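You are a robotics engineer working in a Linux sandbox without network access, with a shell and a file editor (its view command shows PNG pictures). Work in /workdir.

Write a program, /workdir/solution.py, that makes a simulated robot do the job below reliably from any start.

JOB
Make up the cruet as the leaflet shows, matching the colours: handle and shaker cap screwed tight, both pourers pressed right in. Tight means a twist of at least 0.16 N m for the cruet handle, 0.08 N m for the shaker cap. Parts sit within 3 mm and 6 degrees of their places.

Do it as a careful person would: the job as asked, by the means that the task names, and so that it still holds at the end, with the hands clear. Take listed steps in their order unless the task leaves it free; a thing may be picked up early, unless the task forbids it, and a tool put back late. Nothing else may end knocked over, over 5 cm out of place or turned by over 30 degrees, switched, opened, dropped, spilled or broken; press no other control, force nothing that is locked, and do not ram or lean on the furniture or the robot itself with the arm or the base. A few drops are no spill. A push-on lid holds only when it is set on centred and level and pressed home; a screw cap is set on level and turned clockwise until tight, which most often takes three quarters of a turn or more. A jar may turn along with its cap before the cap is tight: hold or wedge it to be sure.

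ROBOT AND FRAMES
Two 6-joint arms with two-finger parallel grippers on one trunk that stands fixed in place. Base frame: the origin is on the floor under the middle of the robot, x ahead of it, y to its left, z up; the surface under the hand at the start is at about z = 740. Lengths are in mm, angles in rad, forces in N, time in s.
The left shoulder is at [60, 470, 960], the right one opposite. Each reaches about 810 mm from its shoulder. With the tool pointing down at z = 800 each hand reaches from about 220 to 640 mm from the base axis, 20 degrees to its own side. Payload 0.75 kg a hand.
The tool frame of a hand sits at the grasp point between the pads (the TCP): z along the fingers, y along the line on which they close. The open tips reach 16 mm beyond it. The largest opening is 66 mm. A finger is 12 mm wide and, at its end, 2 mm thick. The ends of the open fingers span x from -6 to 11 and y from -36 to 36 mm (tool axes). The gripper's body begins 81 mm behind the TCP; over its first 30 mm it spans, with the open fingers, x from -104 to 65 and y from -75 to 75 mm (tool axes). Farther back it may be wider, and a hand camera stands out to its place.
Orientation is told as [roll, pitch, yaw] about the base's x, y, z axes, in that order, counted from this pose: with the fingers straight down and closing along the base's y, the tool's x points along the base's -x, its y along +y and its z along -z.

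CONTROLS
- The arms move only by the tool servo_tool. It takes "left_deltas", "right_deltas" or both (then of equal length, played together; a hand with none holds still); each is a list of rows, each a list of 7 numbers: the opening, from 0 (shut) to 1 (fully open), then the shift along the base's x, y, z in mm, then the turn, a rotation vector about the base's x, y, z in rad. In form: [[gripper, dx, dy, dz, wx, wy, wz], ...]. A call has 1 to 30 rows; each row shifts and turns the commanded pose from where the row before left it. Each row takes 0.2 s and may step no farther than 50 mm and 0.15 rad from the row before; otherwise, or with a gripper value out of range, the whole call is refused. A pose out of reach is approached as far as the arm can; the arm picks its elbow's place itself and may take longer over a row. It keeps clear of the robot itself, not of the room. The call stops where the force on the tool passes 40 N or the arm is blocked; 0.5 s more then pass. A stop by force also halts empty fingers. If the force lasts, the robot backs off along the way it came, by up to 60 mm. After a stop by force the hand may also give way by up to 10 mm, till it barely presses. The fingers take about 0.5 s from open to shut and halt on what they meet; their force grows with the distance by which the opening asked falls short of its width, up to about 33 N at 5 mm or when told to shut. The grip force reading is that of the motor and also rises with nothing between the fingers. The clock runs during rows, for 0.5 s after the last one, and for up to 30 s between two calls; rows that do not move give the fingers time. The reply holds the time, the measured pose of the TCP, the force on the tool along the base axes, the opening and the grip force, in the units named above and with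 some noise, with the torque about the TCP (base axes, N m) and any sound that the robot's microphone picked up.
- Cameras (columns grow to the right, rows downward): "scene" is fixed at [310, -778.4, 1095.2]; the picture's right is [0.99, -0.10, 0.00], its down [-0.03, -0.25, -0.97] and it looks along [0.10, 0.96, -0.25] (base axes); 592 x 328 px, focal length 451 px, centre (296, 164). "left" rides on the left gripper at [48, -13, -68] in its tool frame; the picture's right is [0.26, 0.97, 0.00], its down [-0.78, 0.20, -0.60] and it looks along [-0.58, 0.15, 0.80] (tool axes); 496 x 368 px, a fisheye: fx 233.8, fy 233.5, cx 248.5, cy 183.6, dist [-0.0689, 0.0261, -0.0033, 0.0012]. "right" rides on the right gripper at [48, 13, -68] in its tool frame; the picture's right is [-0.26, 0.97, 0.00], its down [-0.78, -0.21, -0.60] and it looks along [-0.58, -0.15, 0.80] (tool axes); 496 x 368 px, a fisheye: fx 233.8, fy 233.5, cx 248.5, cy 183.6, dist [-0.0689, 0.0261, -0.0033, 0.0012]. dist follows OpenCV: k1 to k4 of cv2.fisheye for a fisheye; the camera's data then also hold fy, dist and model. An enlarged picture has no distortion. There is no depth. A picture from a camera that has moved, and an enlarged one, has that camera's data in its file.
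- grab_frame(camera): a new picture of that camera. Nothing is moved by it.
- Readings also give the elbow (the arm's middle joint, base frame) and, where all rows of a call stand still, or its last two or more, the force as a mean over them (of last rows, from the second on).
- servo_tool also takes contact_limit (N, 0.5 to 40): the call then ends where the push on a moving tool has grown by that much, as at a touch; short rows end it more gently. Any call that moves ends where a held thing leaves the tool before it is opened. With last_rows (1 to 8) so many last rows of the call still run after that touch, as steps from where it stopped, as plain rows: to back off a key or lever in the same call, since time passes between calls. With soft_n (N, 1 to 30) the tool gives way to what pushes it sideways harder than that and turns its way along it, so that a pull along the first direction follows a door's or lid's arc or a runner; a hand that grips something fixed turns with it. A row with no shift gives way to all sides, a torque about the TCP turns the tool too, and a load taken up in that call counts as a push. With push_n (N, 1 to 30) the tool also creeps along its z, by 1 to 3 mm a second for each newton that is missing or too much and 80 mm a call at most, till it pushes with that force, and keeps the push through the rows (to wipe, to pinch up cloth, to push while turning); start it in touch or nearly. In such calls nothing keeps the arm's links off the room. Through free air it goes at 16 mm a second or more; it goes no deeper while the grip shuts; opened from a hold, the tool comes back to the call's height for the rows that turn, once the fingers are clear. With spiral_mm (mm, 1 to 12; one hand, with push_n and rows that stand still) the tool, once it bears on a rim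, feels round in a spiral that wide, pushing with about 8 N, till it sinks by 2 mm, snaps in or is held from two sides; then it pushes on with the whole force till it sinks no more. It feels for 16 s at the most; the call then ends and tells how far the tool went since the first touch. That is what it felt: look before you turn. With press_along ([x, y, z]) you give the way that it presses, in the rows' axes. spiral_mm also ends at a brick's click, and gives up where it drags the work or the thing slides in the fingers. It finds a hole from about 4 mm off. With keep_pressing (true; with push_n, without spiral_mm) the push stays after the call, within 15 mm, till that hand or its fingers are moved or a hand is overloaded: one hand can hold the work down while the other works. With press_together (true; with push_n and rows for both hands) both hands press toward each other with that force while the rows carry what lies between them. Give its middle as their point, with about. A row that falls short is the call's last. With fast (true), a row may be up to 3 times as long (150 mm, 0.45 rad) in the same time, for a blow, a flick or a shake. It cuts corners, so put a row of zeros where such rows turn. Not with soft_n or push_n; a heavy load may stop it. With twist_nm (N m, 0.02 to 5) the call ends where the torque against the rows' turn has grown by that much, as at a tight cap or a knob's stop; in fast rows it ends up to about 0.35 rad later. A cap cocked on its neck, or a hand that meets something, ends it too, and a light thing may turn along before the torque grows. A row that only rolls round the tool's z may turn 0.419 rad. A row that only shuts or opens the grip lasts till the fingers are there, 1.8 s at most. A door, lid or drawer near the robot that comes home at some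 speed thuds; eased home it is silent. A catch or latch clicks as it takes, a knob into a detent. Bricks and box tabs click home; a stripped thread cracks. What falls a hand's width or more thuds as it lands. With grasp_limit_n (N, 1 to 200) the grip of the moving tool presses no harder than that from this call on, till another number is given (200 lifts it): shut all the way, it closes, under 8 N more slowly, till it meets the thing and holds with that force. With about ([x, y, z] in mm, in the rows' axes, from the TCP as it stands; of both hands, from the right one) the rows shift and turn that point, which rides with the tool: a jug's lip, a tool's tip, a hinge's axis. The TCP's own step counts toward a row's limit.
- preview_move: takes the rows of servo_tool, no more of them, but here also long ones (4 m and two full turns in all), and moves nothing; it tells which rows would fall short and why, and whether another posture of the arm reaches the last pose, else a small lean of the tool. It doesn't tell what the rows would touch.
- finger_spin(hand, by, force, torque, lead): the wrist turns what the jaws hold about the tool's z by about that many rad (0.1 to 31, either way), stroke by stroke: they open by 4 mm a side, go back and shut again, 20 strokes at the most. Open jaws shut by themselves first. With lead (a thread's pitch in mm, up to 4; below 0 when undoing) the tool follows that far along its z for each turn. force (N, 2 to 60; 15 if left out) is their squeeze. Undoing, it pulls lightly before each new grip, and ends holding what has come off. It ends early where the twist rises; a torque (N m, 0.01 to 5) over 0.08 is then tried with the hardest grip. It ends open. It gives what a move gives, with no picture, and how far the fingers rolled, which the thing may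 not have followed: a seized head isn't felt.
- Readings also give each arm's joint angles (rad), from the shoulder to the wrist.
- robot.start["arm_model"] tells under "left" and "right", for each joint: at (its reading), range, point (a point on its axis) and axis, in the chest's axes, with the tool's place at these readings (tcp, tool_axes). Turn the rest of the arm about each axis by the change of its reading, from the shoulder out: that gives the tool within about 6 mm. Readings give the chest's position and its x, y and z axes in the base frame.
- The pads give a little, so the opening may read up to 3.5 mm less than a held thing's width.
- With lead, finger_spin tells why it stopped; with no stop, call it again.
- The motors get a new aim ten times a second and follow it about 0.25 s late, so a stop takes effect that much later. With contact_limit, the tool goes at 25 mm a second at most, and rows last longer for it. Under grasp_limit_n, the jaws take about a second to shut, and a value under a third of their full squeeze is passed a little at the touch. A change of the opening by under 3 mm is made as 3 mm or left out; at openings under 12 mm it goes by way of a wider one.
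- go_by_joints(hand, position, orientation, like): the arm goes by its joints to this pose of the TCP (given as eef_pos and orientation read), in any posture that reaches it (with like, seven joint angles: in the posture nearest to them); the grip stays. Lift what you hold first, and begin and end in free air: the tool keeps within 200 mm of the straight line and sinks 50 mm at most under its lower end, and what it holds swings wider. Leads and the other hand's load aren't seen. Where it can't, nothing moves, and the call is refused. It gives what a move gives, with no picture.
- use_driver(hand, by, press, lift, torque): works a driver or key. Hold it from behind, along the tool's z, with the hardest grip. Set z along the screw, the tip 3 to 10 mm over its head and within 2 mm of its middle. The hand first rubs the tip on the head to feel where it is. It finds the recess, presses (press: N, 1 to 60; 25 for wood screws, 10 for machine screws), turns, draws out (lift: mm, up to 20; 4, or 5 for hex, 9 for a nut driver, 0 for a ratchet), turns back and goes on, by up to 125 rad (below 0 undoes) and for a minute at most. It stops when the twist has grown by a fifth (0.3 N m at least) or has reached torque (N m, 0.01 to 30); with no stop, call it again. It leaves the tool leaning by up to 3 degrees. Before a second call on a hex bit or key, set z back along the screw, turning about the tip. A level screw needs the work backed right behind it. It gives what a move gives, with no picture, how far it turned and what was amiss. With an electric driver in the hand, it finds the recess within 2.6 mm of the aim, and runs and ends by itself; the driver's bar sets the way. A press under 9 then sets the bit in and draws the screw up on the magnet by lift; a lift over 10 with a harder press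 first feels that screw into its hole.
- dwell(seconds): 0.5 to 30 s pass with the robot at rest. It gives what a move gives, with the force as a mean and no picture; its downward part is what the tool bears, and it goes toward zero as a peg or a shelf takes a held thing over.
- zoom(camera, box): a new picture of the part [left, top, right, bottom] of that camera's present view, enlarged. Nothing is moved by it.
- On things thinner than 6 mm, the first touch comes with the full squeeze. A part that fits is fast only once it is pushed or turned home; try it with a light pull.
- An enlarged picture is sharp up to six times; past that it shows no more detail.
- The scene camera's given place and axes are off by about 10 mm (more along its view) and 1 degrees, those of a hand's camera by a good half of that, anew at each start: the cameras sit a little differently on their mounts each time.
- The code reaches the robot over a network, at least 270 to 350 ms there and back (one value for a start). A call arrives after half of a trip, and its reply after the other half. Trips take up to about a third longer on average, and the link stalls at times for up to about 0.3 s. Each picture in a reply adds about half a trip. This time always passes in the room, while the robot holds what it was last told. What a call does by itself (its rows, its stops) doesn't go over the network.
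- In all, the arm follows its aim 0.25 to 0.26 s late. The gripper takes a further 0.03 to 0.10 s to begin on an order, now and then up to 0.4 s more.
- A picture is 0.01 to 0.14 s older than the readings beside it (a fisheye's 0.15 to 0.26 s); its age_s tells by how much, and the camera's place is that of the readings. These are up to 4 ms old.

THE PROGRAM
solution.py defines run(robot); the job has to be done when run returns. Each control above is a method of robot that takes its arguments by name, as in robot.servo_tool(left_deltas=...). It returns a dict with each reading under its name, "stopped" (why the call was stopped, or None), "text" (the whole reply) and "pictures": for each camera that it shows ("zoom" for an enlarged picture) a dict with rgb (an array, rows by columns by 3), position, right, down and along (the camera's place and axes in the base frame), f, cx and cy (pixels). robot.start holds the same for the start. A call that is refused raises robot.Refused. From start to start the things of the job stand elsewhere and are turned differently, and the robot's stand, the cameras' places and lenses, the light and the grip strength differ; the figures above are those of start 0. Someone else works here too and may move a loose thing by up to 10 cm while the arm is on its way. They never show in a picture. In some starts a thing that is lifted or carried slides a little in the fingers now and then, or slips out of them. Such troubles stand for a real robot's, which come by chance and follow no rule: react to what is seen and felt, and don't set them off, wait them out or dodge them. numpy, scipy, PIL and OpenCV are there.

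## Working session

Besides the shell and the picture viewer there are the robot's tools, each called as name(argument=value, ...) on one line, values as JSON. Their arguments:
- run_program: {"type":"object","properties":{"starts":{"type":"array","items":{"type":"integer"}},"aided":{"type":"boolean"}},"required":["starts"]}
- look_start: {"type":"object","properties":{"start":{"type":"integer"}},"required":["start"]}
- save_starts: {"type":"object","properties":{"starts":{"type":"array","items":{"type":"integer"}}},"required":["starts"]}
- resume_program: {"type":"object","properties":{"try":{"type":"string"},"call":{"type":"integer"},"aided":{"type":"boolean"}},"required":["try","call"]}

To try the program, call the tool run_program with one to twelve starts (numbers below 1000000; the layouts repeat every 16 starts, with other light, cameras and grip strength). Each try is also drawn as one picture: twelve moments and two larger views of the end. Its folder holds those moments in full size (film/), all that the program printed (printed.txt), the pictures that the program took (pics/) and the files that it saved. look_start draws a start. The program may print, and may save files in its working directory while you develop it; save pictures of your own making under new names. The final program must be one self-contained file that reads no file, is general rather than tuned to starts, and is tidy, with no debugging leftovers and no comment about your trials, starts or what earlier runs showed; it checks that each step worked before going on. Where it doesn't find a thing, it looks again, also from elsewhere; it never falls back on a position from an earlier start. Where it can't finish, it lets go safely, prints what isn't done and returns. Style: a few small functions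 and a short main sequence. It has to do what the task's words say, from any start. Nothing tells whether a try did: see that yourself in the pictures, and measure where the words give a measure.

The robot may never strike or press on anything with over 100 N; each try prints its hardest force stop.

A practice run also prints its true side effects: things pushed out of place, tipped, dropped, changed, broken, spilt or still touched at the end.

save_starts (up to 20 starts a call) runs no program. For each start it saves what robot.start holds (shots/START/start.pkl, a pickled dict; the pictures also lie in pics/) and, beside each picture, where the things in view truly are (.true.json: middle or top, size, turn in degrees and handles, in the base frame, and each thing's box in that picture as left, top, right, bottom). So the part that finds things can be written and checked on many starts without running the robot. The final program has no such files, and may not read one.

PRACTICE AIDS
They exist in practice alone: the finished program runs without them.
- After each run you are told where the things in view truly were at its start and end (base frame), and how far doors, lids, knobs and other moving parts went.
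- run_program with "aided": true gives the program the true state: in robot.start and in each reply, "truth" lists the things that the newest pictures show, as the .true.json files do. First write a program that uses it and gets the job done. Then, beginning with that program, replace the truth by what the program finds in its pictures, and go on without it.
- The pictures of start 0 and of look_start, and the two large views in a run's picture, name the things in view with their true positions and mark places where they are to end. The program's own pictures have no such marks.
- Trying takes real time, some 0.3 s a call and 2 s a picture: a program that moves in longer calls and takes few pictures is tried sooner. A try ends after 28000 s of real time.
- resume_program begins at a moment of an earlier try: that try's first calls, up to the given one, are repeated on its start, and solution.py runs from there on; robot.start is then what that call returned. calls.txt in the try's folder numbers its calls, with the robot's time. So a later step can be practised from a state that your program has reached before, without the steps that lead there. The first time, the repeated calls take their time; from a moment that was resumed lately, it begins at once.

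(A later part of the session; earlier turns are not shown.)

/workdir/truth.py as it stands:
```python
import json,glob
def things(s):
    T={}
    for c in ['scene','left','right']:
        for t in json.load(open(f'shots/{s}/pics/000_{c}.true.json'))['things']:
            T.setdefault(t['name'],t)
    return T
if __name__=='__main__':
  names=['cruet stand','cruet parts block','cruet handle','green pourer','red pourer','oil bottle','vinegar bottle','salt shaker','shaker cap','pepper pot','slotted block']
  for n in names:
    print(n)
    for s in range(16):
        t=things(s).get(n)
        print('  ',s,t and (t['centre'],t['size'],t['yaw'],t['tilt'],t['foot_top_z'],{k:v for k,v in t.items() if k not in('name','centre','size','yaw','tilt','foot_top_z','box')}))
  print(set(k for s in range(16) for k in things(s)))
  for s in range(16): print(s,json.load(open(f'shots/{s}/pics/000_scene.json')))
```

```bash
cd /workdir; cat src/c_shapes.py src/d_vision.py
```

```text
# ---------------------------------------------------------------- shapes

def strew(corners, step):
    """Points along the lines between pairs of corners, and the line of each."""
    run = corners[:, 1] - corners[:, 0]
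    count = np.ceil(norm(run, axis=1) / step).astype(int)
    line = np.repeat(np.arange(len(run)), count)
    share = np.concatenate([(np.arange(n) + 0.5) / n for n in count])
    return corners[line, 0] + run[line] * share[:, None], line


def ring_points(r, z, angle):
    return np.stack(np.broadcast_arrays(r * np.cos(angle), r * np.sin(angle), z), -1)


class Lathe:
    """A turned piece of one colour. Its profile of (radius, height) runs anticlockwise."""

    def __init__(self, colour, profile, at=(0, 0, 0), stretch=1):
        self.colour, self.profile = colour, np.array(profile, float)
        self.place = shift(at) @ np.diag([stretch, 1, 1, 1])
        sides = np.stack([self.profile, np.roll(self.profile, -1, 0)], 1)
        run = sides[:, 1] - sides[:, 0]
        self.normal = run[:, ::-1] * [1, -1] / norm(run, axis=1)[:, None]
        self.marks, self.side = strew(sides, 2.5)
        angle = np.arange(24) * np.pi / 12
        self.corners = carry(self.place, ring_points(*self.profile.T[..., None], angle).reshape(-1, 3))

        width, height = (2 * self.profile.max(0) + [100, 200]).astype(int)
        inside = cv2.fillPoly(np.zeros((height, width), np.uint8), [np.int32(2 * self.profile + [0, 100])], 1)
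        self.table = (distance_transform_edt(1 - inside) - distance_transform_edt(inside) + inside) / 2

        area = self.marks[:, 0] * (self.normal[self.side] > -0.5).all(1)
        some = np.searchsorted(np.cumsum(area) / area.sum(), (np.arange(24) + 0.5) / 24)
        angle = 2.4 * np.arange(24)
        self.spots = carry(self.place, ring_points(*self.marks[some].T, angle))
        self.spot_normals = ring_points(*self.normal[self.side[some]].T, angle)

    def distance(self, points):
        p = carry(inv(self.place), points)
        where = [2 * p[..., 2] + 100, 2 * np.hypot(p[..., 0], p[..., 1])]
        return map_coordinates(self.table, where, order=1, mode="nearest")

    def outline(self, eye):
        """Points on the rims and flanks that show as edges from the eye, and their directions."""
        e = (inv(self.place) @ np.r_[eye, 1])[:3]
        far, toward = np.hypot(*e[:2]), np.arctan2(e[1], e[0])
        (r, z), (nr, nz) = self.profile.T, self.normal.T
        angle = np.linspace(0, 2 * np.pi, int(16 + 1.2 * r.max()), endpoint=False)
        facing = np.outer(nr, far * np.cos(angle)) + (nz * (e[2] - z) - nr * r)[:, None] > 0
        sharp = (self.normal * np.roll(self.normal, 1, 0)).sum(1) < 0.6
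        i, k = np.nonzero(((facing != np.roll(facing, 1, 0)) | facing & sharp[:, None]) & (r > 0)[:, None])
        points, along = [ring_points(r[i], z[i], toward + angle[k])], [ring_points(1, 0, toward + angle[k] + np.pi / 2)]
        (r, z), (nr, nz) = self.marks.T, self.normal[self.side].T
        cosine = (nr * r - nz * (e[2] - z)) / (nr * far + 1e-9)
        i = (np.abs(cosine) < 1) & (nr > 0.1)
        for angle in toward + np.outer([1, -1], np.arccos(cosine[i])):
            points.append(ring_points(r[i], z[i], angle))
            along.append(ring_points(-nz[i], nr[i], angle))
        return carry(self.place, np.vstack(points)), np.vstack(along) @ self.place[:3, :3].T


class Hull:
    """A convex piece of one colour, with the lines that show as edges."""

    def __init__(self, colour, corners, lines):
        self.colour, self.corners, self.lines = colour, np.array(corners, float), np.array(lines, float)
        self.planes = np.unique(ConvexHull(self.corners).equations.round(5), axis=0)
        self.spots = np.linspace(0.9, -0.9, 6)[:, None, None] * (self.corners - self.corners.mean(0))
        self.spots = (self.spots + self.corners.mean(0)).reshape(-1, 3)
        self.spot_normals = 0 * self.spots

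    def distance(self, points):
        return (points @ self.planes[:, :3].T + self.planes[:, 3]).max(-1)

    def outline(self, eye):
        points, line = strew(self.lines, 3)
        run = self.lines[line, 1] - self.lines[line, 0]
        return points, run / norm(run, axis=1)[:, None]


def box(colour, x, y, z):
    corners = np.array(list(itertools.product((-x / 2, x / 2), (-y / 2, y / 2), (0, z))))
    return Hull(colour, corners, [(a, b) for a, b in itertools.combinations(corners, 2) if (a != b).sum() == 1])


def turned(colour, *flank, at=(0, 0, 0), stretch=1):
    return Lathe(colour, [(0, flank[0][1]), *flank, (0, flank[-1][1])], at, stretch)


def ring(colour, x, y, outer):
    return Lathe(colour, [(outer - 3, 0), (outer, 0), (outer, 18), (outer - 2.5, 18)], (x, y, 14))


def bottle(colour):
    return [turned(colour, (24, 0), (24, 38)), turned("white", (24, 38), (24, 54)),
            turned(colour, (24, 54), (24, 68), (12.5, 88), (12.5, 106), (7.5, 106), (7, 88))]


def pourer(colour):
    return [turned("black", (7, 0), (7, 15)), turned(colour, (11.5, 15), (11.5, 26), (8.5, 28)),
            turned("steel", (3.5, 28), (3.5, 45))]


def fingers(gap):
    blade = [(-1, 0, 16), (8, 0, 16), (-1, 2, 16), (8, 2, 16), (-23, 6, -45), (-23, 28, -45), (20, 26, -40), (19, 6, -45)]
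    root = [(-23, 6, -45), (-23, 28, -45), (20, 23, -32), (30, 29, -40), (30, 29, -55), (18, 7, -56),
            *itertools.product((-21, 21), (9, 28), [-81])]
    lines = [[(6.78, 0.08, 15.63), (0.36, -0.09, 15.34)], [(-1.52, 0.18, 14.69), (-23.08, 6.15, -45.58)],
             [(8.2, 2.19, 16.78), (18.1, 22.32, -31.14)], [(17.02, 7.47, -56.18), (6.2, 7.13, -56.26)],
             [(7.76, 4.63, -28.71), (9.43, 5.79, -38.16)]]
    return [Hull("black", *[(np.array(points) + gap / 2 * Y) * [1, side, 1] for points in piece])
            for side in (1, -1) for piece in ((blade, lines[:3]), (root, lines[3:]))]


class Thing(Frame):
    """A rigid thing made of pieces. It has no parent until it is found.

    rests: the ways it may be found, each (pose over the table, height of its clearest features, step of
    the headings to try); grip: the height and width at which the fingers take it."""

    def __init__(self, name, pieces, rests=(), grip=(0, 0)):
        super().__init__()
        self.name, self.pieces, self.rests, (self.grip_height, self.width) = name, pieces, rests, grip
        corners = np.vstack([piece.corners for piece in pieces])
        self.middle = (corners.min(0) + corners.max(0)) / 2
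        self.size = norm(corners - self.middle, axis=1).max()
        self.skin = np.vstack([corners[::3]] + [piece.spots for piece in pieces])

    def centre(self):
        return carry(self.pose(), self.middle[None])[0]

    def distance(self, points):
        points = carry(inv(self.pose()), points)
        found = norm(points - self.middle, axis=-1) - self.size
        near = found < 70
        found[near] = np.min([piece.distance(points[near]) for piece in self.pieces], 0)
        return found

    def hides(self, eye, points):
        """Which of the points lie behind this thing, seen from the eye."""
        back = inv(self.pose())
        eye, points = carry(back, eye[None])[0], carry(back, points)
        length = norm(points - eye, axis=1)
        ray, hidden = (points - eye) / length[:, None], np.zeros(len(points), bool)
        for piece in self.pieces:
            middle = (piece.corners.min(0) + piece.corners.max(0)) / 2
            size, near = norm(piece.corners - middle, axis=1).max() + 2, ray @ (middle - eye)
            i = ~hidden & (norm(middle - eye) ** 2 - near ** 2 < size ** 2) & (near - size < length)
            if i.any():
                steps = np.clip(near[i, None] + np.linspace(-size, size, 50), 0, length[i, None])
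                depth = piece.distance(eye + ray[i, None] * steps[..., None]).min(1)
                hidden[i] = depth < (1 if self.name == "fingers" else -0.8)
        return hidden


class Balls:
    """An arm's room, as balls."""

    def __init__(self, centres, radii):
        self.centres, self.radii = centres, radii

    def distance(self, points):
        return (cdist(points.reshape(-1, 3), self.centres) - self.radii).min(1).reshape(points.shape[:-1])

    def hides(self, eye, points):
        rays, centres = points - eye, self.centres - eye
        share = np.clip(rays @ centres.T / (rays ** 2).sum(1)[:, None], 0, 1)
        return (norm(rays[:, None] * share[..., None] - centres, axis=2) < self.radii).any(1)


def standing(features, foot=0, step=360):
    return shift(foot * Z), features, step


def lying(foot, step, rise=0.0):
    return shift(foot * Z) @ about(Y, np.pi / 2 - rise), foot + 3, step


STAND = Thing("stand", [turned("wood", (78, 0), (80, 2.5), (80, 11.5), (79.5, 13), (77.5, 14), stretch=95 / 80),
                        ring("red", 58, 0, 28), ring("green", -58, 0, 28), ring("white", 0, -50, 22),
                        ring("black", 0, 50, 20), turned("steel", (9, 14), (9, 18), (3, 18), (3, 32))],
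              [standing(23, step=10)])
BLOCK = Thing("parts block", [box("pine", 170, 50, 23)], [standing(23, step=5)])
OIL, VINEGAR = [Thing(name, bottle(colour), [standing(75), lying(24, 10)], (100, 25))
                for name, colour in (("oil bottle", "green"), ("vinegar bottle", "red"))]
SHAKER = Thing("salt shaker", [turned("white", (18, 0), (18, 46), (14.7, 46), (14.7, 54), (11.3, 54), (11.3, 5))],
               [standing(52), lying(18, 12)], (39, 36))
CAP = Thing("shaker cap", [turned("steel", (18.5, 0), (18.5, 12), (12, 14.5), (1, 15))], [standing(11)], (11, 37))
PEPPER = Thing("pepper pot", [turned("black", (16, 0), (16, 51.5), (11.5, 58))],
               [standing(52), lying(16, 12)], (44, 32))
HANDLE = Thing("handle", [turned("steel", (7.5, 0), (7.5, 18), (5, 23), (5, 135)),
                          turned("wood", (11, 135), (15.7, 141), (15.7, 156.5), (11, 162))],
               [standing(155, foot=5), lying(7.5, 5, rise=0.055)], (151, 31))
GREEN_POURER, RED_POURER = [Thing(colour + " pourer", pourer(colour), [standing(33, foot=8), lying(11.5, 12)], (22, 23))
                            for colour in ("green", "red")]
THINGS = [STAND, BLOCK, OIL, VINEGAR, SHAKER, CAP, PEPPER, HANDLE, GREEN_POURER, RED_POURER]
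ARMS = []


def known(*but):
    return [thing for thing in THINGS if thing.parent and thing not in but]


# where each part belongs: on what, where on it, and how far it sinks in
SEATS = {HANDLE: (STAND, (0, 0, 18), 14), PEPPER: (STAND, (0, 50, 14), 18), OIL: (STAND, (-58, 0, 14), 18),
         VINEGAR: (STAND, (58, 0, 14), 18), GREEN_POURER: (OIL, (0, 0, 91), 15), RED_POURER: (VINEGAR, (0, 0, 91), 15),
         SHAKER: (STAND, (0, -50, 14), 18), CAP: (SHAKER, (0, 0, 43), 11)}


def seat(thing):
    base, at, _ = SEATS[thing]
    return base.pose() @ shift(at)

# ---------------------------------------------------------------- pictures

# log(red / green), log(blue / green) and log(brightness) against the table's: mean, then spread
COLOURS = {"wood": [(0.3, -0.32, -0.35), (0.1, 0.12, 0.4)],
           "pine": [(0.27, -0.35, 0), (0.08, 0.1, 0.25)],
           "green": [(-0.2, -0.5, -0.5), (0.17, 0.2, 0.5)],
           "red": [(0.65, -0.08, -0.6), (0.22, 0.15, 0.5)],
           "black": [(0.05, -0.03, -0.9), (0.17, 0.15, 0.3)],
           "white": [(0.05, -0.05, 0.1), (0.1, 0.1, 0.4)],
           "steel": [(0.05, -0.05, 0), (0.1, 0.1, 0.6)]}
CELL = 2.0
PLAN = np.stack(np.meshgrid(np.arange(160, 720, CELL), np.arange(-400, 440, CELL), 0), -1)[:, :, 0]


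def grain(image):
    """Each pixel's edge as a vector: its length tells how clear, its angle is twice the normal's."""
    dv, du = np.gradient(image, axis=(0, 1))
    uu, uv, vv = [cv2.GaussianBlur((a * b).sum(2), (0, 0), 0.8) for a, b in ((du, du), (du, dv), (dv, dv))]
    return np.dstack([uu - vv, 2 * uv]) / (uu + vv + 0.02 ** 2)[..., None]


def doubled(normals):
    return np.stack([normals[:, 0] ** 2 - normals[:, 1] ** 2, 2 * normals[:, 0] * normals[:, 1]], -1)


def sample(image, pixels):
    p = np.float32(pixels - 0.5).reshape(-1, pixels.shape[-2], 2)
    found = cv2.remap(image, p[..., 0], p[..., 1], cv2.INTER_LINEAR, borderMode=cv2.BORDER_REPLICATE)
    return found.reshape(pixels.shape[:-1] + image.shape[2:])


def camera_pose(shot):
    axes = np.transpose([shot["right"], shot["down"], shot["along"]])
    return pose(Rotation.from_matrix(axes).as_rotvec(), shot["position"])


class Picture:
    """A picture from an arm's camera, against which things are fitted."""

    def __init__(self, arm, shot):
        self.arm, self.shot, self.q, self.fingers = arm, shot, arm.hand.q, arm.fingers.pieces
        self.T, self.screens = arm.camera.pose(), [arm.fingers, arm.other().balls()]
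        rgb = shot["rgb"].astype(np.float32)
        height, width = rgb.shape[:2]
        lit = cv2.circle(np.zeros((height, width), np.uint8), (width // 2, height // 2), width // 2 - 8, 1, -1)
        self.free = np.pad(lit[3:-3, 3:-3], 3) * (1 - self.cover(arm.hand.pose(), self.fingers))

        root = np.sqrt(rgb / 255 + 0.02)
        grey = root.mean(2, keepdims=True)
        self.tint = cv2.GaussianBlur(grey + 2.5 * (root - grey), (0, 0), 0.7)
        self.grain = grain(self.tint)

        log = np.log(cv2.GaussianBlur(rgb, (0, 0), 0.8) + 10)
        tone = np.dstack([log[..., 0] - log[..., 1], log[..., 2] - log[..., 1], log.mean(2)])
        floor = self.project(PLAN[20:-20:8, 20:-20:8] + TABLE * Z)
        self.tone = tone - np.median(sample(tone, floor)[sample(self.free, floor) > 0.5], 0)
        self.colours = {}

    def recall(self):
        """Sets the arm's readings back to those of this picture."""
        self.arm.hand.read(self.q)
        self.arm.fingers.pieces, self.T = self.fingers, self.arm.camera.pose()

    def project(self, points):
        p = (points - self.T[:3, 3]) @ self.T[:3, :3]
        r = np.hypot(p[..., 0], p[..., 1]) + 1e-9
        angle, c = np.minimum(np.arctan2(r, p[..., 2]), 1.6), self.shot
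        scale = angle * np.polyval([*c["dist"][::-1], 1], angle ** 2) / r
        return p[..., :2] * scale[..., None] * [c["f"], c["fy"]] + [c["cx"], c["cy"]]

    def cover(self, T, pieces):
        """The pixels that pieces at the pose T take up."""
        mask = np.zeros(self.shot["rgb"].shape[:2], np.uint8)
        for piece in pieces:
            corners = piece.corners[::1 + len(piece.corners) // 60]
            pixels = self.project(carry(T, np.vstack([piece.corners, *(corners[:, None] + corners) / 2])))
            cv2.fillConvexPoly(mask, cv2.convexHull(np.int32(pixels)), 1)
        return np.float32(cv2.dilate(mask, np.ones((5, 5))))

    def colour(self, name):
        if name not in self.colours:
            mean, spread = np.float32(COLOURS[name])
            self.colours[name] = np.exp(-0.5 * (((self.tone - mean) / spread) ** 2).sum(2))
        return self.colours[name]

    def flow(self, points):
        """The points' pixels, and how these move with a twist of the thing."""
        pixels = self.project(points)
        slope = np.stack([self.project(points + 0.01 * axis) - pixels for axis in (X, Y, Z)], -1) / 0.01
        return pixels, np.concatenate([slope, np.cross(points[:, None], slope)], -1)

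    def in_sight(self, thing, points, screens):
        if thing is self.arm.fingers:
            return np.ones(len(points), bool)
        pixels = self.project(points)
        seen = norm(pixels - [self.shot["cx"], self.shot["cy"]], axis=1) < self.free.shape[1] / 2 - 10
        seen &= (pixels[:, 1] > 4) & (pixels[:, 1] < len(self.free) - 4)
        for screen in self.screens + screens:
            if seen.any():
                seen[seen] = ~screen.hides(self.T[:3, 3], points[seen])
        return seen

    def outline(self, thing):
        """The thing's visible edge points: their pixels, normals and flow."""
        T = thing.pose()
        eye = (inv(T) @ self.T[:, 3])[:3]
        points, along = map(np.vstack, zip(*[piece.outline(eye) for piece in thing.pieces]))
        points, along = carry(T, points), along @ T[:3, :3].T
        seen = self.in_sight(thing, points, known())
        pixels, flow = self.flow(points[seen])
        normals = np.einsum("kij,kj->ki", flow[..., :3], along[seen])[:, ::-1] * [1, -1]
        return pixels, normals / (norm(normals, axis=1)[:, None] + 1e-9), flow

    def edges(self, pixels, normals, reach):
        """How far along each normal the nearest strong edge lies, and how strong it is."""
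        steps = np.arange(-reach - 1, reach + 1.01, 0.5)
        lines = pixels[:, None] + normals[:, None] * steps[:, None]
        tint = sum(sample(self.tint, lines + k * normals[:, None, ::-1] * [1, -1]) for k in (-1.5, 0, 1.5)) / 3
        slope = norm(tint[:, 2:] - tint[:, :-2], axis=2)
        before, here, after, steps = slope[:, :-2], slope[:, 1:-1], slope[:, 2:], steps[2:-2]
        merit = np.sqrt(here) * (here >= after) * (here > before) * np.exp(-(steps / reach) ** 2)
        best = np.arange(len(merit)), merit.argmax(1)
        fine = 0.25 * (before - after)[best] / np.minimum((before - 2 * here + after)[best], -1e-6)
        return steps[best[1]] + np.clip(fine, -0.5, 0.5), np.clip(here[best] / 0.05, 0, 1) * (merit[best] > 0)

    def spots(self, thing):
        """Visible points on the thing's faces, by colour: pixels and flow."""
        T, found = thing.pose(), []
        for piece in thing.pieces:
            points = carry(T, piece.spots)
            points = points[((self.T[:3, 3] - points) * (piece.spot_normals @ T[:3, :3].T)).sum(1) >= 0]
            points = points[self.in_sight(thing, points, known(thing))]
            if len(points):
                found.append((self.colour(piece.colour), *self.flow(points)))
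        return found

    def align(self, thing, pixels, normals, flow):
        """Brings the thing within a pixel or two of its best match among the poses that the belief allows."""
        H = thing.sway() - self.arm.camera.sway()
        sizes, ways = np.linalg.eigh(H @ BELIEF.cov @ H.T)
        sizes = np.sqrt(np.abs(sizes) + 1e-12)
        spots = self.spots(thing)
        few = slice(None, None, 1 + len(pixels) // 150)
        best, spread = np.zeros(6), 1.3 * np.eye(6)
        for _ in range(5):
            wander = np.sqrt((np.einsum("ki,kij->kj", normals, flow @ (ways * sizes) @ spread) ** 2).sum(1).mean())
            if wander < 0.8:
                break
            tries = best + np.vstack([np.zeros(6), RANDOM.normal(size=(1500, 6))]) @ spread.T
            moves = tries @ (ways * sizes).T
            found = sample(cv2.GaussianBlur(self.grain, (0, 0), 0.5 + wander / 8),
                           pixels[few] + np.tensordot(moves, flow[few], (1, 2)))
            score = (found * doubled(normals[few])).sum(2).mean(1)
            for image, at, spot_flow in spots:
                score += 0.5 * sample(image, at + np.tensordot(moves, spot_flow, (1, 2))).mean(1) / len(spots)
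            tries = tries[np.argsort(0.004 * (tries ** 2).sum(1) - score)[:25]]
            best, spread = tries[0], np.linalg.cholesky(np.cov(tries.T) + 1e-9 * np.eye(6))
        BELIEF.x = BELIEF.x + BELIEF.cov @ H.T @ ways @ (best / sizes)

    def fit(self, thing, enough=0.4):
        """Fits the thing's outline; a good fit is taken into the belief.

        Returns the share of the outline that lies on edges, or None where too little of it is in view."""
        before, self.T = BELIEF.x.copy(), self.arm.camera.pose()
        pixels, normals, flow = self.outline(thing)
        if len(pixels) < 25:
            return None
        self.align(thing, pixels, normals, flow)
        for reach in (3, 2, 1.5):
            self.T = self.arm.camera.pose()
            pixels, normals, flow = self.outline(thing)
            if len(pixels) < 25:
                BELIEF.x = before
                return None
            A, H = np.einsum("ki,kij->kj", normals, flow), thing.sway() - self.arm.camera.sway()
            gaps, strength = self.edges(pixels, normals, reach)
            S, miss, wanted = H @ BELIEF.cov @ H.T + self.bias(thing), gaps, gaps + A @ H @ (BELIEF.x - before)
            for _ in range(6):
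                weight = strength / (1 + (miss / (0.4 * reach)) ** 2) ** 2 * 4 / max(1, len(A) / 50)
                information = A.T @ (A * weight[:, None])
                damping = inv(np.eye(6) + information @ S)
                pull = damping @ A.T @ (weight * wanted)
                miss = wanted - A @ S @ pull
            BELIEF.x = before + BELIEF.cov @ H.T @ pull
        along_edge = (sample(self.grain, pixels + normals * gaps[:, None]) * doubled(normals)).sum(1) > 0.2
        quality = np.mean(np.sqrt(strength) * (np.abs(miss) < 0.8) * along_edge)
        if quality < enough:
            BELIEF.x = before
        else:
            cov = BELIEF.cov - BELIEF.cov @ H.T @ damping @ information @ H @ BELIEF.cov
            BELIEF.cov = (cov + cov.T) / 2
        self.T = self.arm.camera.pose()
        return quality

    def bias(self, thing):
        """The covariance of the error that all edges of one fit share, as a twist."""
        middle = thing.centre()
        ray = middle - self.T[:3, 3]
        blur = 0.1 + 0.12 * norm(ray) / self.shot["f"]
        spread = blur ** 2 * np.diag([1, 1, 1] + [thing.size ** -2] * 3)
        spread[:3, :3] += np.outer(ray, ray) * (blur / thing.size) ** 2
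        return twists(shift(middle)) @ spread @ twists(shift(middle)).T


# ---------------------------------------------------------------- finding things

def top_view(pictures, height, colours):
    """The pictures laid onto the level plane at that height and averaged: grain and colours."""
    total, count = 0, 0
    for picture in pictures:
        picture.recall()
        points = PLAN + height * Z
        pixels = picture.project(points)
        weight = sample(picture.free, pixels) * (300 / norm(points - picture.T[:3, 3], axis=2)).clip(0, 1) ** 3
        maps = np.dstack([grain(sample(picture.tint, pixels))] + [sample(picture.colour(c), pixels) for c in colours])
        total, count = total + maps * weight[..., None], count + weight
    return np.float32(total / (count + 0.15)[..., None])


def template(thing, height, colours):
    """The thing's edges and colours near that height, seen from above: points and a weight for each map."""
    T, points, weights = thing.pose(), [], []
    eye = T[:3, 3] + 5000 * Z
    for piece in thing.pieces:
        rim, along = piece.outline(carry(inv(T), eye[None])[0])
        points += [rim, piece.spots]
        weights += [np.pad(-doubled(along @ T[:2, :3].T), ((0, 0), (0, len(colours)))),
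                    np.tile(np.r_[0, 0, [c == piece.colour for c in colours]], (len(piece.spots), 1))]
    points, weights = carry(T, np.vstack(points)), np.vstack(weights)
    use = (np.abs(points[:, 2] - height) < 14) & ~(thing.hides(eye, points) & weights[:, :2].any(1))
    points, weights = points[use], weights[use]
    return points, weights / np.r_[[weights[:, :2].any(1).sum()] * 2, weights[:, 2:].sum(0)].clip(1)


def guesses(thing, pictures, rest, height, step):
    """The free places where a thing that rests like this matches the top view best: (score, pose)."""
    colours = sorted({piece.colour for piece in thing.pieces} - {"steel", "white"})
    rest, height = FLOOR.pose() @ rest, FLOOR.pose()[2, 3] + height
    thing.put(FLOOR, rest, loose(0))
    maps, (points, weights) = top_view(pictures, height, colours), template(thing, height, colours)
    middle = points.mean(0) * [1, 1, 0]
    half = int(norm(points[:, :2] - middle[:2], axis=1).max() / CELL) + 2
    headings, scores = np.radians(np.arange(0, 360, step)), []
    for heading in headings:
        cells = np.round(carry(about(Z, heading), points - middle) / CELL).astype(int) + half
        kernel = np.zeros((2 * half + 1, 2 * half + 1, maps.shape[2]), np.float32)
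        spun = np.c_[weights[:, :2] @ about(Z, 2 * heading)[:2, :2].T, weights[:, 2:]]
        np.add.at(kernel, (cells[:, 1], cells[:, 0]), spun)
        match = [cv2.filter2D(maps[..., k], -1, kernel[..., k], borderType=cv2.BORDER_CONSTANT)
                 for k in range(maps.shape[2])]
        scores.append((match[0] + match[1] + 0.1).clip(0)
                      * np.prod([(m + 0.02).clip(0) ** len(colours) ** -0.5 for m in match[2:]], 0))
    best, which = np.max(scores, 0), np.argmax(scores, 0)
    peaks = np.argwhere((best == cv2.dilate(best, np.ones((11, 11)))) & (best > 0.3 * best.max()))
    found = [(best[i, j], shift(PLAN[i, j]) @ about(Z, headings[which[i, j]]) @ shift(-middle) @ rest)
             for i, j in peaks[np.argsort(-best[tuple(peaks.T)])[:25]]]
    return [(score, T) for score, T in found if possible(thing, T)]


def possible(thing, T):
    """Whether the thing could rest there: inside nothing else, and raised only in the block."""
    if T[2, 2] > 0.9 and T[2, 3] > FLOOR.pose()[2, 3] + 2:
        return BLOCK.parent and BLOCK.distance(T[None, :3, 3])[0] < 0
    return all((other.distance(carry(T, thing.skin)) < -1).mean() < 0.1 for other in known(thing))


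def fit_at(thing, T, pictures):
    """Puts the thing at about that pose and fits it to the pictures; returns how well it fits."""
    slack = 0.01 if T[2, 2] > 0.9 else 0.03
    thing.put(FLOOR, T, loose(5 if known(thing) else 20, 20 * slack, slack, 3 / thing.size))
    qualities = []
    for picture in sorted(pictures, key=lambda picture: norm(picture.T[:3, 3] - thing.centre())):
        picture.recall()
        qualities.append(picture.fit(thing))
    qualities = [quality for quality in qualities if quality is not None]
    return sum(qualities) / (len(qualities) + 0.15)


def find(thing, pictures):
    """Searches the pictures for the thing; tells whether it was found."""
    x, cov, trials = BELIEF.x, BELIEF.cov, [(0, None)]
    for rest in thing.rests:
        found = guesses(thing, pictures, *rest)[:4]
        for score, T in found:
            if score > 0.4 * found[0][0] and max(trials, key=lambda trial: trial[0])[0] < 0.62:
                BELIEF.x, BELIEF.cov = x.copy(), cov.copy()
                trials.append((fit_at(thing, T, pictures), T))
        BELIEF.x, BELIEF.cov = x, cov
        quality, T = max(trials, key=lambda trial: trial[0])
        if quality > 0.55:
            break
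    DEBUG('find', thing.name, [round(float(t[0]), 2) for t in trials[1:]])
    thing.parent = None
    if quality > 0.36:
        fit_at(thing, T, pictures)
    for arm in ARMS:
        arm.read()
    return quality > 0.36
```

```bash
cd /workdir; cat src/e_arm.py src/f_plan.py; cat devlib.py; cat t10.py; cat solution.py
```

```text
# ---------------------------------------------------------------- the arms

OPEN = 66.0
GRIP_POINT = np.array([3.5, 0, 10])
FRICTION = np.array([6, 13, 7, 3.5, 4, 6]) / 1000  # how far each joint trails its aim, in rad
SAG = np.array([0, 17, 10, 0, 2, 0]) / 1000
STIFFNESS = np.array([43, 265, 227, 10.4, 37, 10.4]) * 1000  # N mm per rad
BODY = np.array([*itertools.product((-10, 10), np.linspace(-62, 62, 7), [-91], [13]),
                 (-85, 10, -118, 20), (-85, -10, -118, 20), (-62, 10, -130, 17), (-62, -10, -130, 17),
                 (-35, 0, -125, 18), (56, 13, -77, 15), (35, 13, -84, 9),
                 (0, 0, -120, 27), (0, 0, -150, 32), (0, 0, -180, 38), (0, 0, -205, 38)])
FINGER = np.array([(x, 1 + 0.25 * s, 16 - s, 1 + 0.15 * s) for s in (1, 5, 10, 17, 26, 38, 52, 68, 85)
                   for x in np.linspace(-0.2 * s, 7 + 0.1 * s + 0.1 * s * (50 < s < 70), 3)])


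class Arm:
    def __init__(self, robot, name, side):
        self.robot, self.name, self.side, self.reply = robot, name, side, robot.start
        self.hand, self.signs = Hand(np.array([60, 470 * side, 960])), np.array([-side, 1, 1, -side, 1, -side])
        self.mount = inv(self.told_pose()) @ camera_pose(robot.start["pictures"][name])
        self.camera = Frame(self.hand, self.mount, loose(5, 5, 0.01, 0.01))
        self.fingers = Thing("fingers", fingers(OPEN))
        self.fingers.parent, self.opening = self.hand, OPEN
        self.read()
        self.aim, self.lean, self.load = self.hand.q - SAG, np.zeros(6), np.zeros(6)

    def other(self):
        return next(arm for arm in ARMS if arm is not self)

    def held(self):
        return next((thing for thing in THINGS if thing.parent is self.hand), None)

    def told(self, what):
        return np.array(self.reply[f"{self.name}_{what}"])

    def told_pose(self):
        return pose(Rotation.from_euler("xyz", self.told("orientation")).as_rotvec(), self.told("eef_pos")) @ DOWN

    def read(self):
        """Takes in the last readings. The tool's pose refines the coarser joint readings."""
        self.hand.read(np.delete(self.told("joint angles"), 2) * self.signs)
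        scale = np.array([1, 1, 1, 300, 300, 300])
        miss = difference(chain(self.hand.shoulder, self.hand.q)[-1], self.told_pose()) * scale
        self.hand.q = self.hand.q + np.linalg.lstsq(self.hand.jacobian() * scale[:, None], miss, rcond=0.03)[0]
        self.gap = float(self.told("finger_gap"))
        self.fingers.pieces = fingers(self.gap)

    def call(self, control, **arguments):
        reply = getattr(self.robot, control)(**arguments)
        for arm in ARMS:
            arm.reply = reply
            arm.read()
        return reply["stopped"]

    def picture(self):
        return Picture(self, self.robot.grab_frame(camera=self.name)["pictures"][self.name])

    def joints(self):
        return self.hand.q + self.hand.error()

    def joints_for(self, T, wrist=None):
        return joints_for(self.hand.shoulder, T, np.sign(self.joints()[4]) if wrist is None else wrist)

    def balls(self, q=None, gap=None):
        """The room that hand and forearm take; the farther from the TCP, the more is allowed for error."""
        frames = chain(self.hand.shoulder, self.joints() if q is None else q)
        finger = FINGER + [0, (self.gap if gap is None else gap) / 2, 0, 0]
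        hand = np.vstack([finger, finger * [1, -1, 1, 1], BODY * [1, -self.side, 1, 1]])
        forearm = carry(frames[2], np.outer(np.arange(0, 270, 33), Z))
        return Balls(np.concatenate([carry(frames[-1], hand[:, :3]), forearm], -2),
                     np.r_[hand[:, 3] + 0.04 * np.abs(hand[:, 2] - 16).clip(0, 150), [42] * 9])

    def swing(self, q):
        """Goes to the joint angles through free air."""
        way = np.clip((q - self.joints()) / 0.01, -1, 1)
        self.aim, self.lean, self.load = q - self.hand.error() - SAG + FRICTION * way, way, np.zeros(6)
        T = chain(self.hand.shoulder, self.aim)[-1] @ DOWN
        return self.call("go_by_joints", hand=self.name, position=T[:3, 3].tolist(),
                         orientation=Rotation.from_matrix(T[:3, :3]).as_euler("xyz").tolist(),
                         like=np.insert(self.aim * self.signs, 2, 0).tolist())

    def follow(self, path, push=0.0, **limits):
        """Moves through the joint angles, allowing for friction, and builds up a downward push on the way."""
        if np.isnan(path).any():
            raise Trouble("out of reach")
        start, q, lean, aims = self.hand.q, self.joints(), self.lean, [self.aim]
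        load = -push * self.hand.jacobian()[2] / STIFFNESS
        for goal in path:
            after = np.clip(lean + (goal - q) / 0.002, -1, 1)
            aims.append(aims[-1] + goal - q + FRICTION * (after - lean) + (load - self.load) / len(path))
            q, lean = goal, after
        poses = chain(self.hand.shoulder, np.array(aims))[-1]
        rows = []
        for step in map(difference, poses, poses[1:]):
            count = int(max(norm(step[:3]) / 45, norm(step[3:]) / 0.14)) + 1
            rows += [[self.opening / OPEN, *(step / count).tolist()]] * count
        for first in range(0, len(rows), 30):
            stopped = self.call("servo_tool", **{self.name + "_deltas": rows[first:first + 30]}, **limits)
            if stopped:
                break
        moved = self.hand.q - start
        slack = np.clip(self.lean + (aims[-1] - self.aim - moved - load + self.load) / FRICTION, -1, 1)
        self.aim, self.lean, self.load = aims[-1], np.where(np.abs(moved) > 0.004, lean, slack), load
        return stopped

    def line(self, T, step=12, **options):
        """Moves the tool straight to the pose."""
        here = self.hand.pose()
        way = difference(here, T)
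        count = int(max(norm(way[:3]) / step, norm(way[3:]) / 0.08)) + 1
        share = np.linspace(0, 1, count + 1)[1:, None]
        poses = pose(share * way[3:], here[:3, 3] + share * way[:3]) @ shift(-here[:3, 3]) @ here
        return self.follow(self.joints_for(poses), **options)

    def reach(self, T, within=1.0, point=GRIP_POINT, step=12):
        """Moves straight to the pose, then corrects until that point of the tool is there."""
        for _ in range(5):
            if self.line(T, step):
                raise Trouble("the hand met something")
            miss = (carry(T, point[None]) - carry(self.hand.pose(), point[None]))[0]
            DEBUG('  reach', self.name, miss.round(1), (1000 * (self.joints_for(T) - self.joints())).round(1))
            if norm(miss * [1, 1, 0.6]) < within:
                break

    def grip(self, opening, force=200):
        self.opening = float(np.clip(opening, 0, OPEN))
        rows = [[self.opening / OPEN, 0, 0, 0, 0, 0, 0]] * 2
        self.call("servo_tool", **{self.name + "_deltas": rows}, grasp_limit_n=force)

# ---------------------------------------------------------------- planning

SPINS = about(Z, np.radians(np.arange(0, 360, 10)))
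TILTS = np.radians(np.arange(-110, 111, 5))
WRISTS = (1, -1)


def room(points):
    """The distance to the robot's own platform and to the leaflet, which leans back behind the parts."""
    x, z = points[..., 0], points[..., 2]
    return np.minimum(np.hypot((x - 195).clip(0), (z - 835).clip(0)), 0.82 * (FLOOR.rear - x) + 0.57 * (z - TABLE))


def clearance(arm, q, gap=None, ignore=(), loaded=False):
    """How far the arm at the joint angles stays from the table, and from all else."""
    balls, held = arm.balls(q, gap), arm.held()
    points, radii = balls.centres, balls.radii
    if loaded and held:
        skin = carry(chain(arm.hand.shoulder, q)[-1] @ inv(arm.hand.pose()) @ held.pose(), held.skin)
        points, radii = np.concatenate([points, skin], -2), np.r_[radii, np.zeros(len(held.skin))]
    distances = [room(points)] + [o.distance(points) for o in known(held, *ignore) + [arm.other().balls()]]
    return (points[..., 2] - FLOOR.pose()[2, 3] - radii).min(-1), (np.min(distances, 0) - radii).min(-1)


def merit(arm, poses, wrist, gap=None, ignore=(), wanted=8):
    """Rates runs of tool poses: 1 with ample reach and room, under 0 where they can't be done."""
    q = arm.joints_for(poses, wrist)
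    margins = [q - LOWEST, HIGHEST - q, q[..., 2:3] - 0.5, np.abs(q[..., 4:5]) - 0.2]
    score = np.nan_to_num(np.concatenate(margins, -1) / 0.25, nan=-1).min((-2, -1)).clip(-1, 1)
    score[(np.abs(np.diff(q, axis=-2)) > 1.5).any((-2, -1))] = -1
    for k in range(poses.shape[-3]):
        fine = score > 0
        if fine.any():
            table, rest = clearance(arm, q[fine, k], gap, ignore)
            score[fine] = np.min([score[fine], (table - 0.5) / 3, (rest - 1.5) / wanted], 0)
    return score


def with_approach(tools, rise=45):
    """Each tool pose with those that lead to it: backwards along the fingers, and straight up."""
    tools = tools[..., None, :, :]
    return np.concatenate([tools, tools @ shift(np.outer([-20, -45], Z)), shift([rise * Z]) @ tools], -3)


def grasps(thing):
    """The tool's poses on the thing, for each tilt from its axis."""
    return shift(thing.grip_height * Z) @ about(Y, TILTS) @ DOWN @ shift(-GRIP_POINT)


def rate_grasps(arm, thing, T, ignore=()):
    """For the thing at the pose T: the merit of each wrist side, tilt and spin."""
    poses = with_approach(T @ SPINS @ grasps(thing)[:, None])
    return np.array([merit(arm, poses, wrist, thing.width + 14, ignore) for wrist in WRISTS])


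def choose_grasp(thing, goal):
    """The best arm, wrist side and tool pose on the thing to bring it to the goal; None if there is none."""
    options = []
    for arm in ARMS:
        here, there = rate_grasps(arm, thing, thing.pose()), rate_grasps(arm, thing, goal, [thing]).max((0, 2))
        worst = np.minimum(here, there[:, None])
        score = np.where(worst > 0, worst + 0.1 * (here + there[:, None]) - 0.6 * np.abs(TILTS)[:, None], -9)
        wrist, tilt, spin = np.unravel_index(score.argmax(), score.shape)
        DEBUG('  grasp', arm.name, round(score.max(), 2), WRISTS[wrist], np.degrees(TILTS[tilt]).round(), spin * 10, here[wrist, tilt, spin].round(2), there[tilt].round(2))
        options.append((score.max(), arm, WRISTS[wrist], SPINS[spin] @ grasps(thing)[tilt]))
    best = max(options, key=lambda option: option[0])
    return best[1:] if best[0] > -9 else None


def routes(arm, goal):
    """Ways to the goal's joint angles, by way of raised poses, the clearest and shortest first."""
    def raised(q):
        T = chain(arm.hand.shoulder, q)[-1]
        inward = (arm.hand.shoulder - T[:3, 3]) * [1, 1, 0]
        lifts = [shift(up * Z + back * inward / norm(inward)) for up, back in
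                 ((50, 0), (50, 50), (110, 0), (110, 60), (180, 40), (180, 120), (250, 140))]
        return [q] + [p for p in arm.joints_for(np.array(lifts) @ T, np.sign(q[4])) if np.abs(p - q).max() < 2]

    start, share = arm.joints(), np.linspace(0, 1, 20)[:, None]
    firsts, lasts = raised(start) + [PARK * arm.signs], raised(goal)
    ends = chain(arm.hand.shoulder, np.array([start, goal]))[-1][:, :3, 3]
    at_ends = np.minimum(*clearance(arm, np.array([start, goal]), loaded=True))

    def cost(a, b):
        q = a + share * (b - a)
        tips = chain(arm.hand.shoulder, q)[-1][:, :3, 3]
        needed = (at_ends - 1 + 0.2 * norm(tips[:, None] - ends, axis=2)).min(1).clip(None, 30)
        short = (needed - np.minimum(*clearance(arm, q, loaded=True))).max()
        return 1000 * max(short, 0) + norm(np.diff(tips, axis=0), axis=1).sum() + 60 * np.abs(b - a).max() + 40

    if cost(start, goal) < 1000:
        return [[goal]]
    ups, downs = [[cost(q, p) * (p is not q) for p in ps] for q, ps in ((start, firsts), (goal, lasts))]
    ways = [(up + cost(a, b) + down, [p for p in (a, b) if p is not start and p is not goal] + [goal])
            for a, up in zip(firsts, ups) for b, down in zip(lasts, downs) if up + down < 12000]
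    DEBUG('  routes', sorted(round(w[0]) for w in ways)[:3])
    return [way for total, way in sorted(ways, key=lambda way: way[0]) if total < 12000]


PARK = np.array([0.45, -0.45, 2.05, 0, 1.55, 0])


def travel(arm, goal):
    for way in routes(arm, goal)[:4]:
        try:
            if any(arm.swing(q) for q in way):
                raise Trouble("the arm met something")
            return
        except arm.robot.Refused as refusal:
            DEBUG('refused', refusal)
            continue
    raise Trouble("no free way for the arm")


def park(arm):
    if np.abs(arm.joints() - PARK * arm.signs).max() > 0.1:
        travel(arm, PARK * arm.signs)


def viewpoints(arm, points, ignore=()):
    """Joint angles from which the arm's camera sees the points, the best first."""
    target, camera = points.mean(0), arm.mount[:3, 3]
    grid = np.array(list(itertools.product(np.radians(np.arange(0, 360, 20)), np.radians([0, 15, 30, 45]), (160, 210, 270))))
    turn = about(Z, grid[:, 0]) @ about(Y, -grid[:, 1]) @ DOWN
    poses = shift(target) @ turn @ shift(-camera - np.outer(grid[:, 2], [-0.31, 0, 0.95]))
    found = []
    for wrist in WRISTS:
        score = merit(arm, poses[:, None], wrist, wanted=35)
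        for k in np.flatnonzero(score > 0.5):
            eye = carry(poses[k], camera[None])[0]
            hidden = np.any([o.hides(eye, points) for o in known(*ignore) + [arm.other().balls()]], 0)
            q = arm.joints_for(poses[k], wrist)
            found.append((0.5 * score[k] - 2 * hidden.mean() - grid[k, 2] / 300 + 0.3 * grid[k, 1]
                          - 0.05 * np.abs(q - arm.joints()).max(), q))
    return [q for _, q in sorted(found, key=lambda view: -view[0])]
import pickle,time,sys,glob,os
def DEBUG(*a): print(*a)
def fresh():
    for f in sorted(glob.glob('/workdir/src/[a-y]_*.py')): exec(compile(open(f).read(),f,'exec'),globals())
fresh()
np.set_printoptions(linewidth=200,suppress=True)
from mont import mont
NAMES={'stand':'cruet stand','parts block':'cruet parts block','handle':'cruet handle'}
def true_centre(truth,t): return np.array(truth[NAMES.get(t.name,t.name)]['centre'])
def draw(pic,things=None,k=2):
    im=cv2.resize((255*(pic.shot['rgb']/255)**.7).astype(np.uint8),None,fx=k,fy=k,interpolation=cv2.INTER_CUBIC)
    for t in things or known():
        u,n,f=pic.outline(t)
        if len(u):
            g,s=pic.edges(u,n,1.5)
            for a,b,c in zip(u,g,s): cv2.circle(im,tuple((a*k).astype(int)),1 if k>1.6 else 0,(255,255,0) if abs(b)<.8 and c>.4 else (255,0,255),-1)
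    return im
class Fake: pass
def load(run):
    fresh();L=pickle.load(open(f'/workdir/runs/{run}/log.pkl','rb'));r=Fake();r.start=L[0][1]
    ARMS[:]=[Arm(r,'left',1),Arm(r,'right',-1)];pics=[];truth={}
    for l in L[1:]:
        if l[0]=='go':
            for a in ARMS: a.reply=l[3];a.read()
        else:
            pics.append(Picture(ARMS[l[1]=='right'],l[2]['pictures'][l[1]]));truth.update({t['name']:t for t in l[2]['truth']})
    return pics,truth
from truth import things as true_things
def layout(s,rng=None):
    fresh();r=Fake();r.start=pickle.load(open(f'/workdir/shots/{s}/start.pkl','rb'))
    ARMS[:]=[Arm(r,'left',1),Arm(r,'right',-1)];T=true_things(s)
    for a in ARMS: a.hand.read(PARK*a.signs)
    for t in THINGS:
        d=T[NAMES.get(t.name,t.name)];c=np.array(d['centre'],float);yaw=np.radians(d['yaw'])
        if d['tilt']==0: P=shift([c[0],c[1],d['foot_top_z'][0]])@about(Z,yaw)
        elif t is HANDLE: P=shift([c[0],c[1],740])@about(Z,np.radians(93 if s==4 else 86))@shift(-81*X)@t.rests[1][0]
        else: P=shift([c[0],c[1],740])@about(Z,yaw-np.pi/2)@shift(-31*X)@t.rests[1][0]
        t.put(FLOOR,P,loose(1))
    FLOOR.rear=max(carry(t.pose(),t.skin)[:,0].max() for t in THINGS)+15
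    return T
exec(open('devlib.py').read())
ims=[]
for s in (16,17,21,22):
    pics,truth=load(f'008_start{s}');DEBUG=lambda *a:None
    for a in ARMS:
        P=[p for p in pics if p.arm is a]
        Picture(a,dict(P[0].shot,rgb=np.mean([p.shot['rgb'] for p in P],0))).fit(a.fingers)
    assert any(find(STAND,[p]) for p in pics)
    for p in pics: p.recall();p.fit(STAND)
    for t in THINGS[1:]: find(t,pics)
    tot=0;cnt=0;rgb=0;c2=0
    for p in pics:
        p.recall();pts=PLAN+755*Z;u=p.project(pts)
        free=p.free*np.prod([1-p.cover(t.pose(),t.pieces) for t in known()],0)
        w=sample(free,u)*(300/norm(pts-p.T[:3,3],axis=2)).clip(0,1)**3
        busy=cv2.dilate(norm(grain(p.tint*.4),axis=2),np.ones((7,7)))
        tot=tot+w*sample(busy,u);cnt=cnt+w;rgb=rgb+w[...,None]*sample(p.shot['rgb'],u)
    b=tot/(cnt+.3);f=lambda m:np.ascontiguousarray(np.uint8(m).swapaxes(0,1)[::-1,::-1])
    ims+=[f(rgb/(cnt[...,None]+.01)),f(np.dstack([b*255]*3)),f(np.dstack([(cv2.GaussianBlur(b,(0,0),4)>.4)*255]*3))]
mont(ims,3)
"""Makes up the cruet in the leaflet's order.

The hand cameras find the parts by colour and outline. One filter keeps the parts' poses together with
the arms' and cameras' errors, so every picture also calibrates the robot. Lengths are in mm.
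"""
import itertools

import cv2
import numpy as np
from numpy.linalg import inv, norm
from scipy.ndimage import distance_transform_edt, map_coordinates
from scipy.spatial import ConvexHull
from scipy.spatial.transform import Rotation

X, Y, Z = np.eye(3)
TABLE = 740.0
RANDOM = np.random.default_rng(0)


class Trouble(Exception):
    """A step did not work."""


# ---------------------------------------------------------------- poses (4x4, alone or in stacks)

def pose(turn=(0, 0, 0), at=(0, 0, 0)):
    turn, at = np.broadcast_arrays(np.asarray(turn, float), np.asarray(at, float))
    T = np.zeros(turn.shape[:-1] + (4, 4))
    T[..., :3, :3] = Rotation.from_rotvec(turn.reshape(-1, 3).copy()).as_matrix().reshape(turn.shape + (3,))
    T[..., :3, 3], T[..., 3, 3] = at, 1
    return T


def about(axis, angle):
    return pose(np.multiply.outer(angle, axis))


def shift(at):
    return pose(at=at)


def carry(T, points):
    return points @ T[..., :3, :3].swapaxes(-1, -2) + T[..., None, :3, 3]


def difference(A, B):
    """The shift and the turn that lead from pose A to pose B."""
    return np.r_[B[:3, 3] - A[:3, 3], Rotation.from_matrix(B[:3, :3] @ A[:3, :3].T).as_rotvec()]


def twists(T):
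    """Small shifts and turns in the axes of T, as twists about the base's origin."""
    R = T[:3, :3]
    return np.block([[R, np.cross(T[:3, 3], R.T).T], [0 * R, R]])


DOWN = about(Y, np.pi)

# ---------------------------------------------------------------- the arm's geometry

AXES = np.array([Z, Y, Y, Z, Y, Z])
LINKS = shift([[0, 0, 0], [59.55, 0, 300], [0, 0, 300], [0, 0, 0], [0, 0, 0], [0, 0, 199.8]])
LOWEST = np.array([-3.05, -1.81, 0.04, -3.05, -1.83, -3.05])
HIGHEST = np.array([3.05, 1.22, 3.10, 3.05, 2.19, 3.05])


def chain(shoulder, q):
    """The poses of the six joints and of the tool."""
    T, frames = shift(shoulder), []
    for i in range(6):
        frames.append(T @ about(AXES[i], q[..., i]))
        T = frames[-1] @ LINKS[i]
    return frames + [T]


def joints_for(shoulder, T, wrist):
    """Joint angles for tool poses, the wrist bent to the side +1 or -1; nan where out of reach."""
    w = T[..., :3, 3] - 199.8 * T[..., :3, 2] - shoulder
    upper, fore, crook = np.hypot(59.55, 300), 300, np.arctan2(59.55, 300)
    cosine = ((w ** 2).sum(-1) - upper ** 2 - fore ** 2) / (2 * upper * fore)
    bend = np.arccos(np.clip(cosine, -1, 1))
    heading = np.arctan2(w[..., 1], w[..., 0])
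    lean = (np.arctan2(norm(w[..., :2], axis=-1), w[..., 2])
            - np.arctan2(fore * np.sin(bend), upper + fore * np.cos(bend)))
    M = about(Y, -lean - bend) @ about(Z, -heading) @ T
    q = np.stack([heading, lean - crook, bend + crook,
                  np.arctan2(wrist * M[..., 1, 2], wrist * M[..., 0, 2]),
                  wrist * np.arccos(np.clip(M[..., 2, 2], -1, 1)),
                  np.arctan2(wrist * M[..., 2, 1], -wrist * M[..., 2, 0])], -1)
    return np.where((np.abs(cosine) < 1)[..., None], q, np.nan)
import pickle,time
def tool(p,az,tilt): return shift(p)@about(Z,np.radians(az))@about(Y,-np.radians(tilt))@DOWN
def run(robot):
    log=[('start',robot.start)]
    def go(h,sd,x,y,z,az,t):
        T=tool([x,y*sd,z],az*sd,t);q=joints_for(np.array([60,470*sd,960]),T,1)
        like=np.insert(q*[-sd,1,1,-sd,1,-sd],2,0)
        r=robot.go_by_joints(hand=h,position=T[:3,3].tolist(),orientation=Rotation.from_matrix((T@DOWN)[:3,:3]).as_euler('xyz').tolist(),like=like.tolist())
        log.append(('go',h,q,r));return r
    go('right',-1,280,330,1050,-30,0)
    for h,sd in(('left',1),('right',-1)):
        for p in [(300,100,1000,-20,0),(400,40,990,-20,10),(460,130,990,-10,15),(400,270,990,-75,20),(300,240,980,-40,30),(250,200,1020,-10,-10)]:
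            r=go(h,sd,*p);log.append(('pic',h,robot.grab_frame(camera=h)))
        if sd==1: go(h,sd,280,330,1050,-30,0)
    pickle.dump(log,open('log.pkl','wb'))
```

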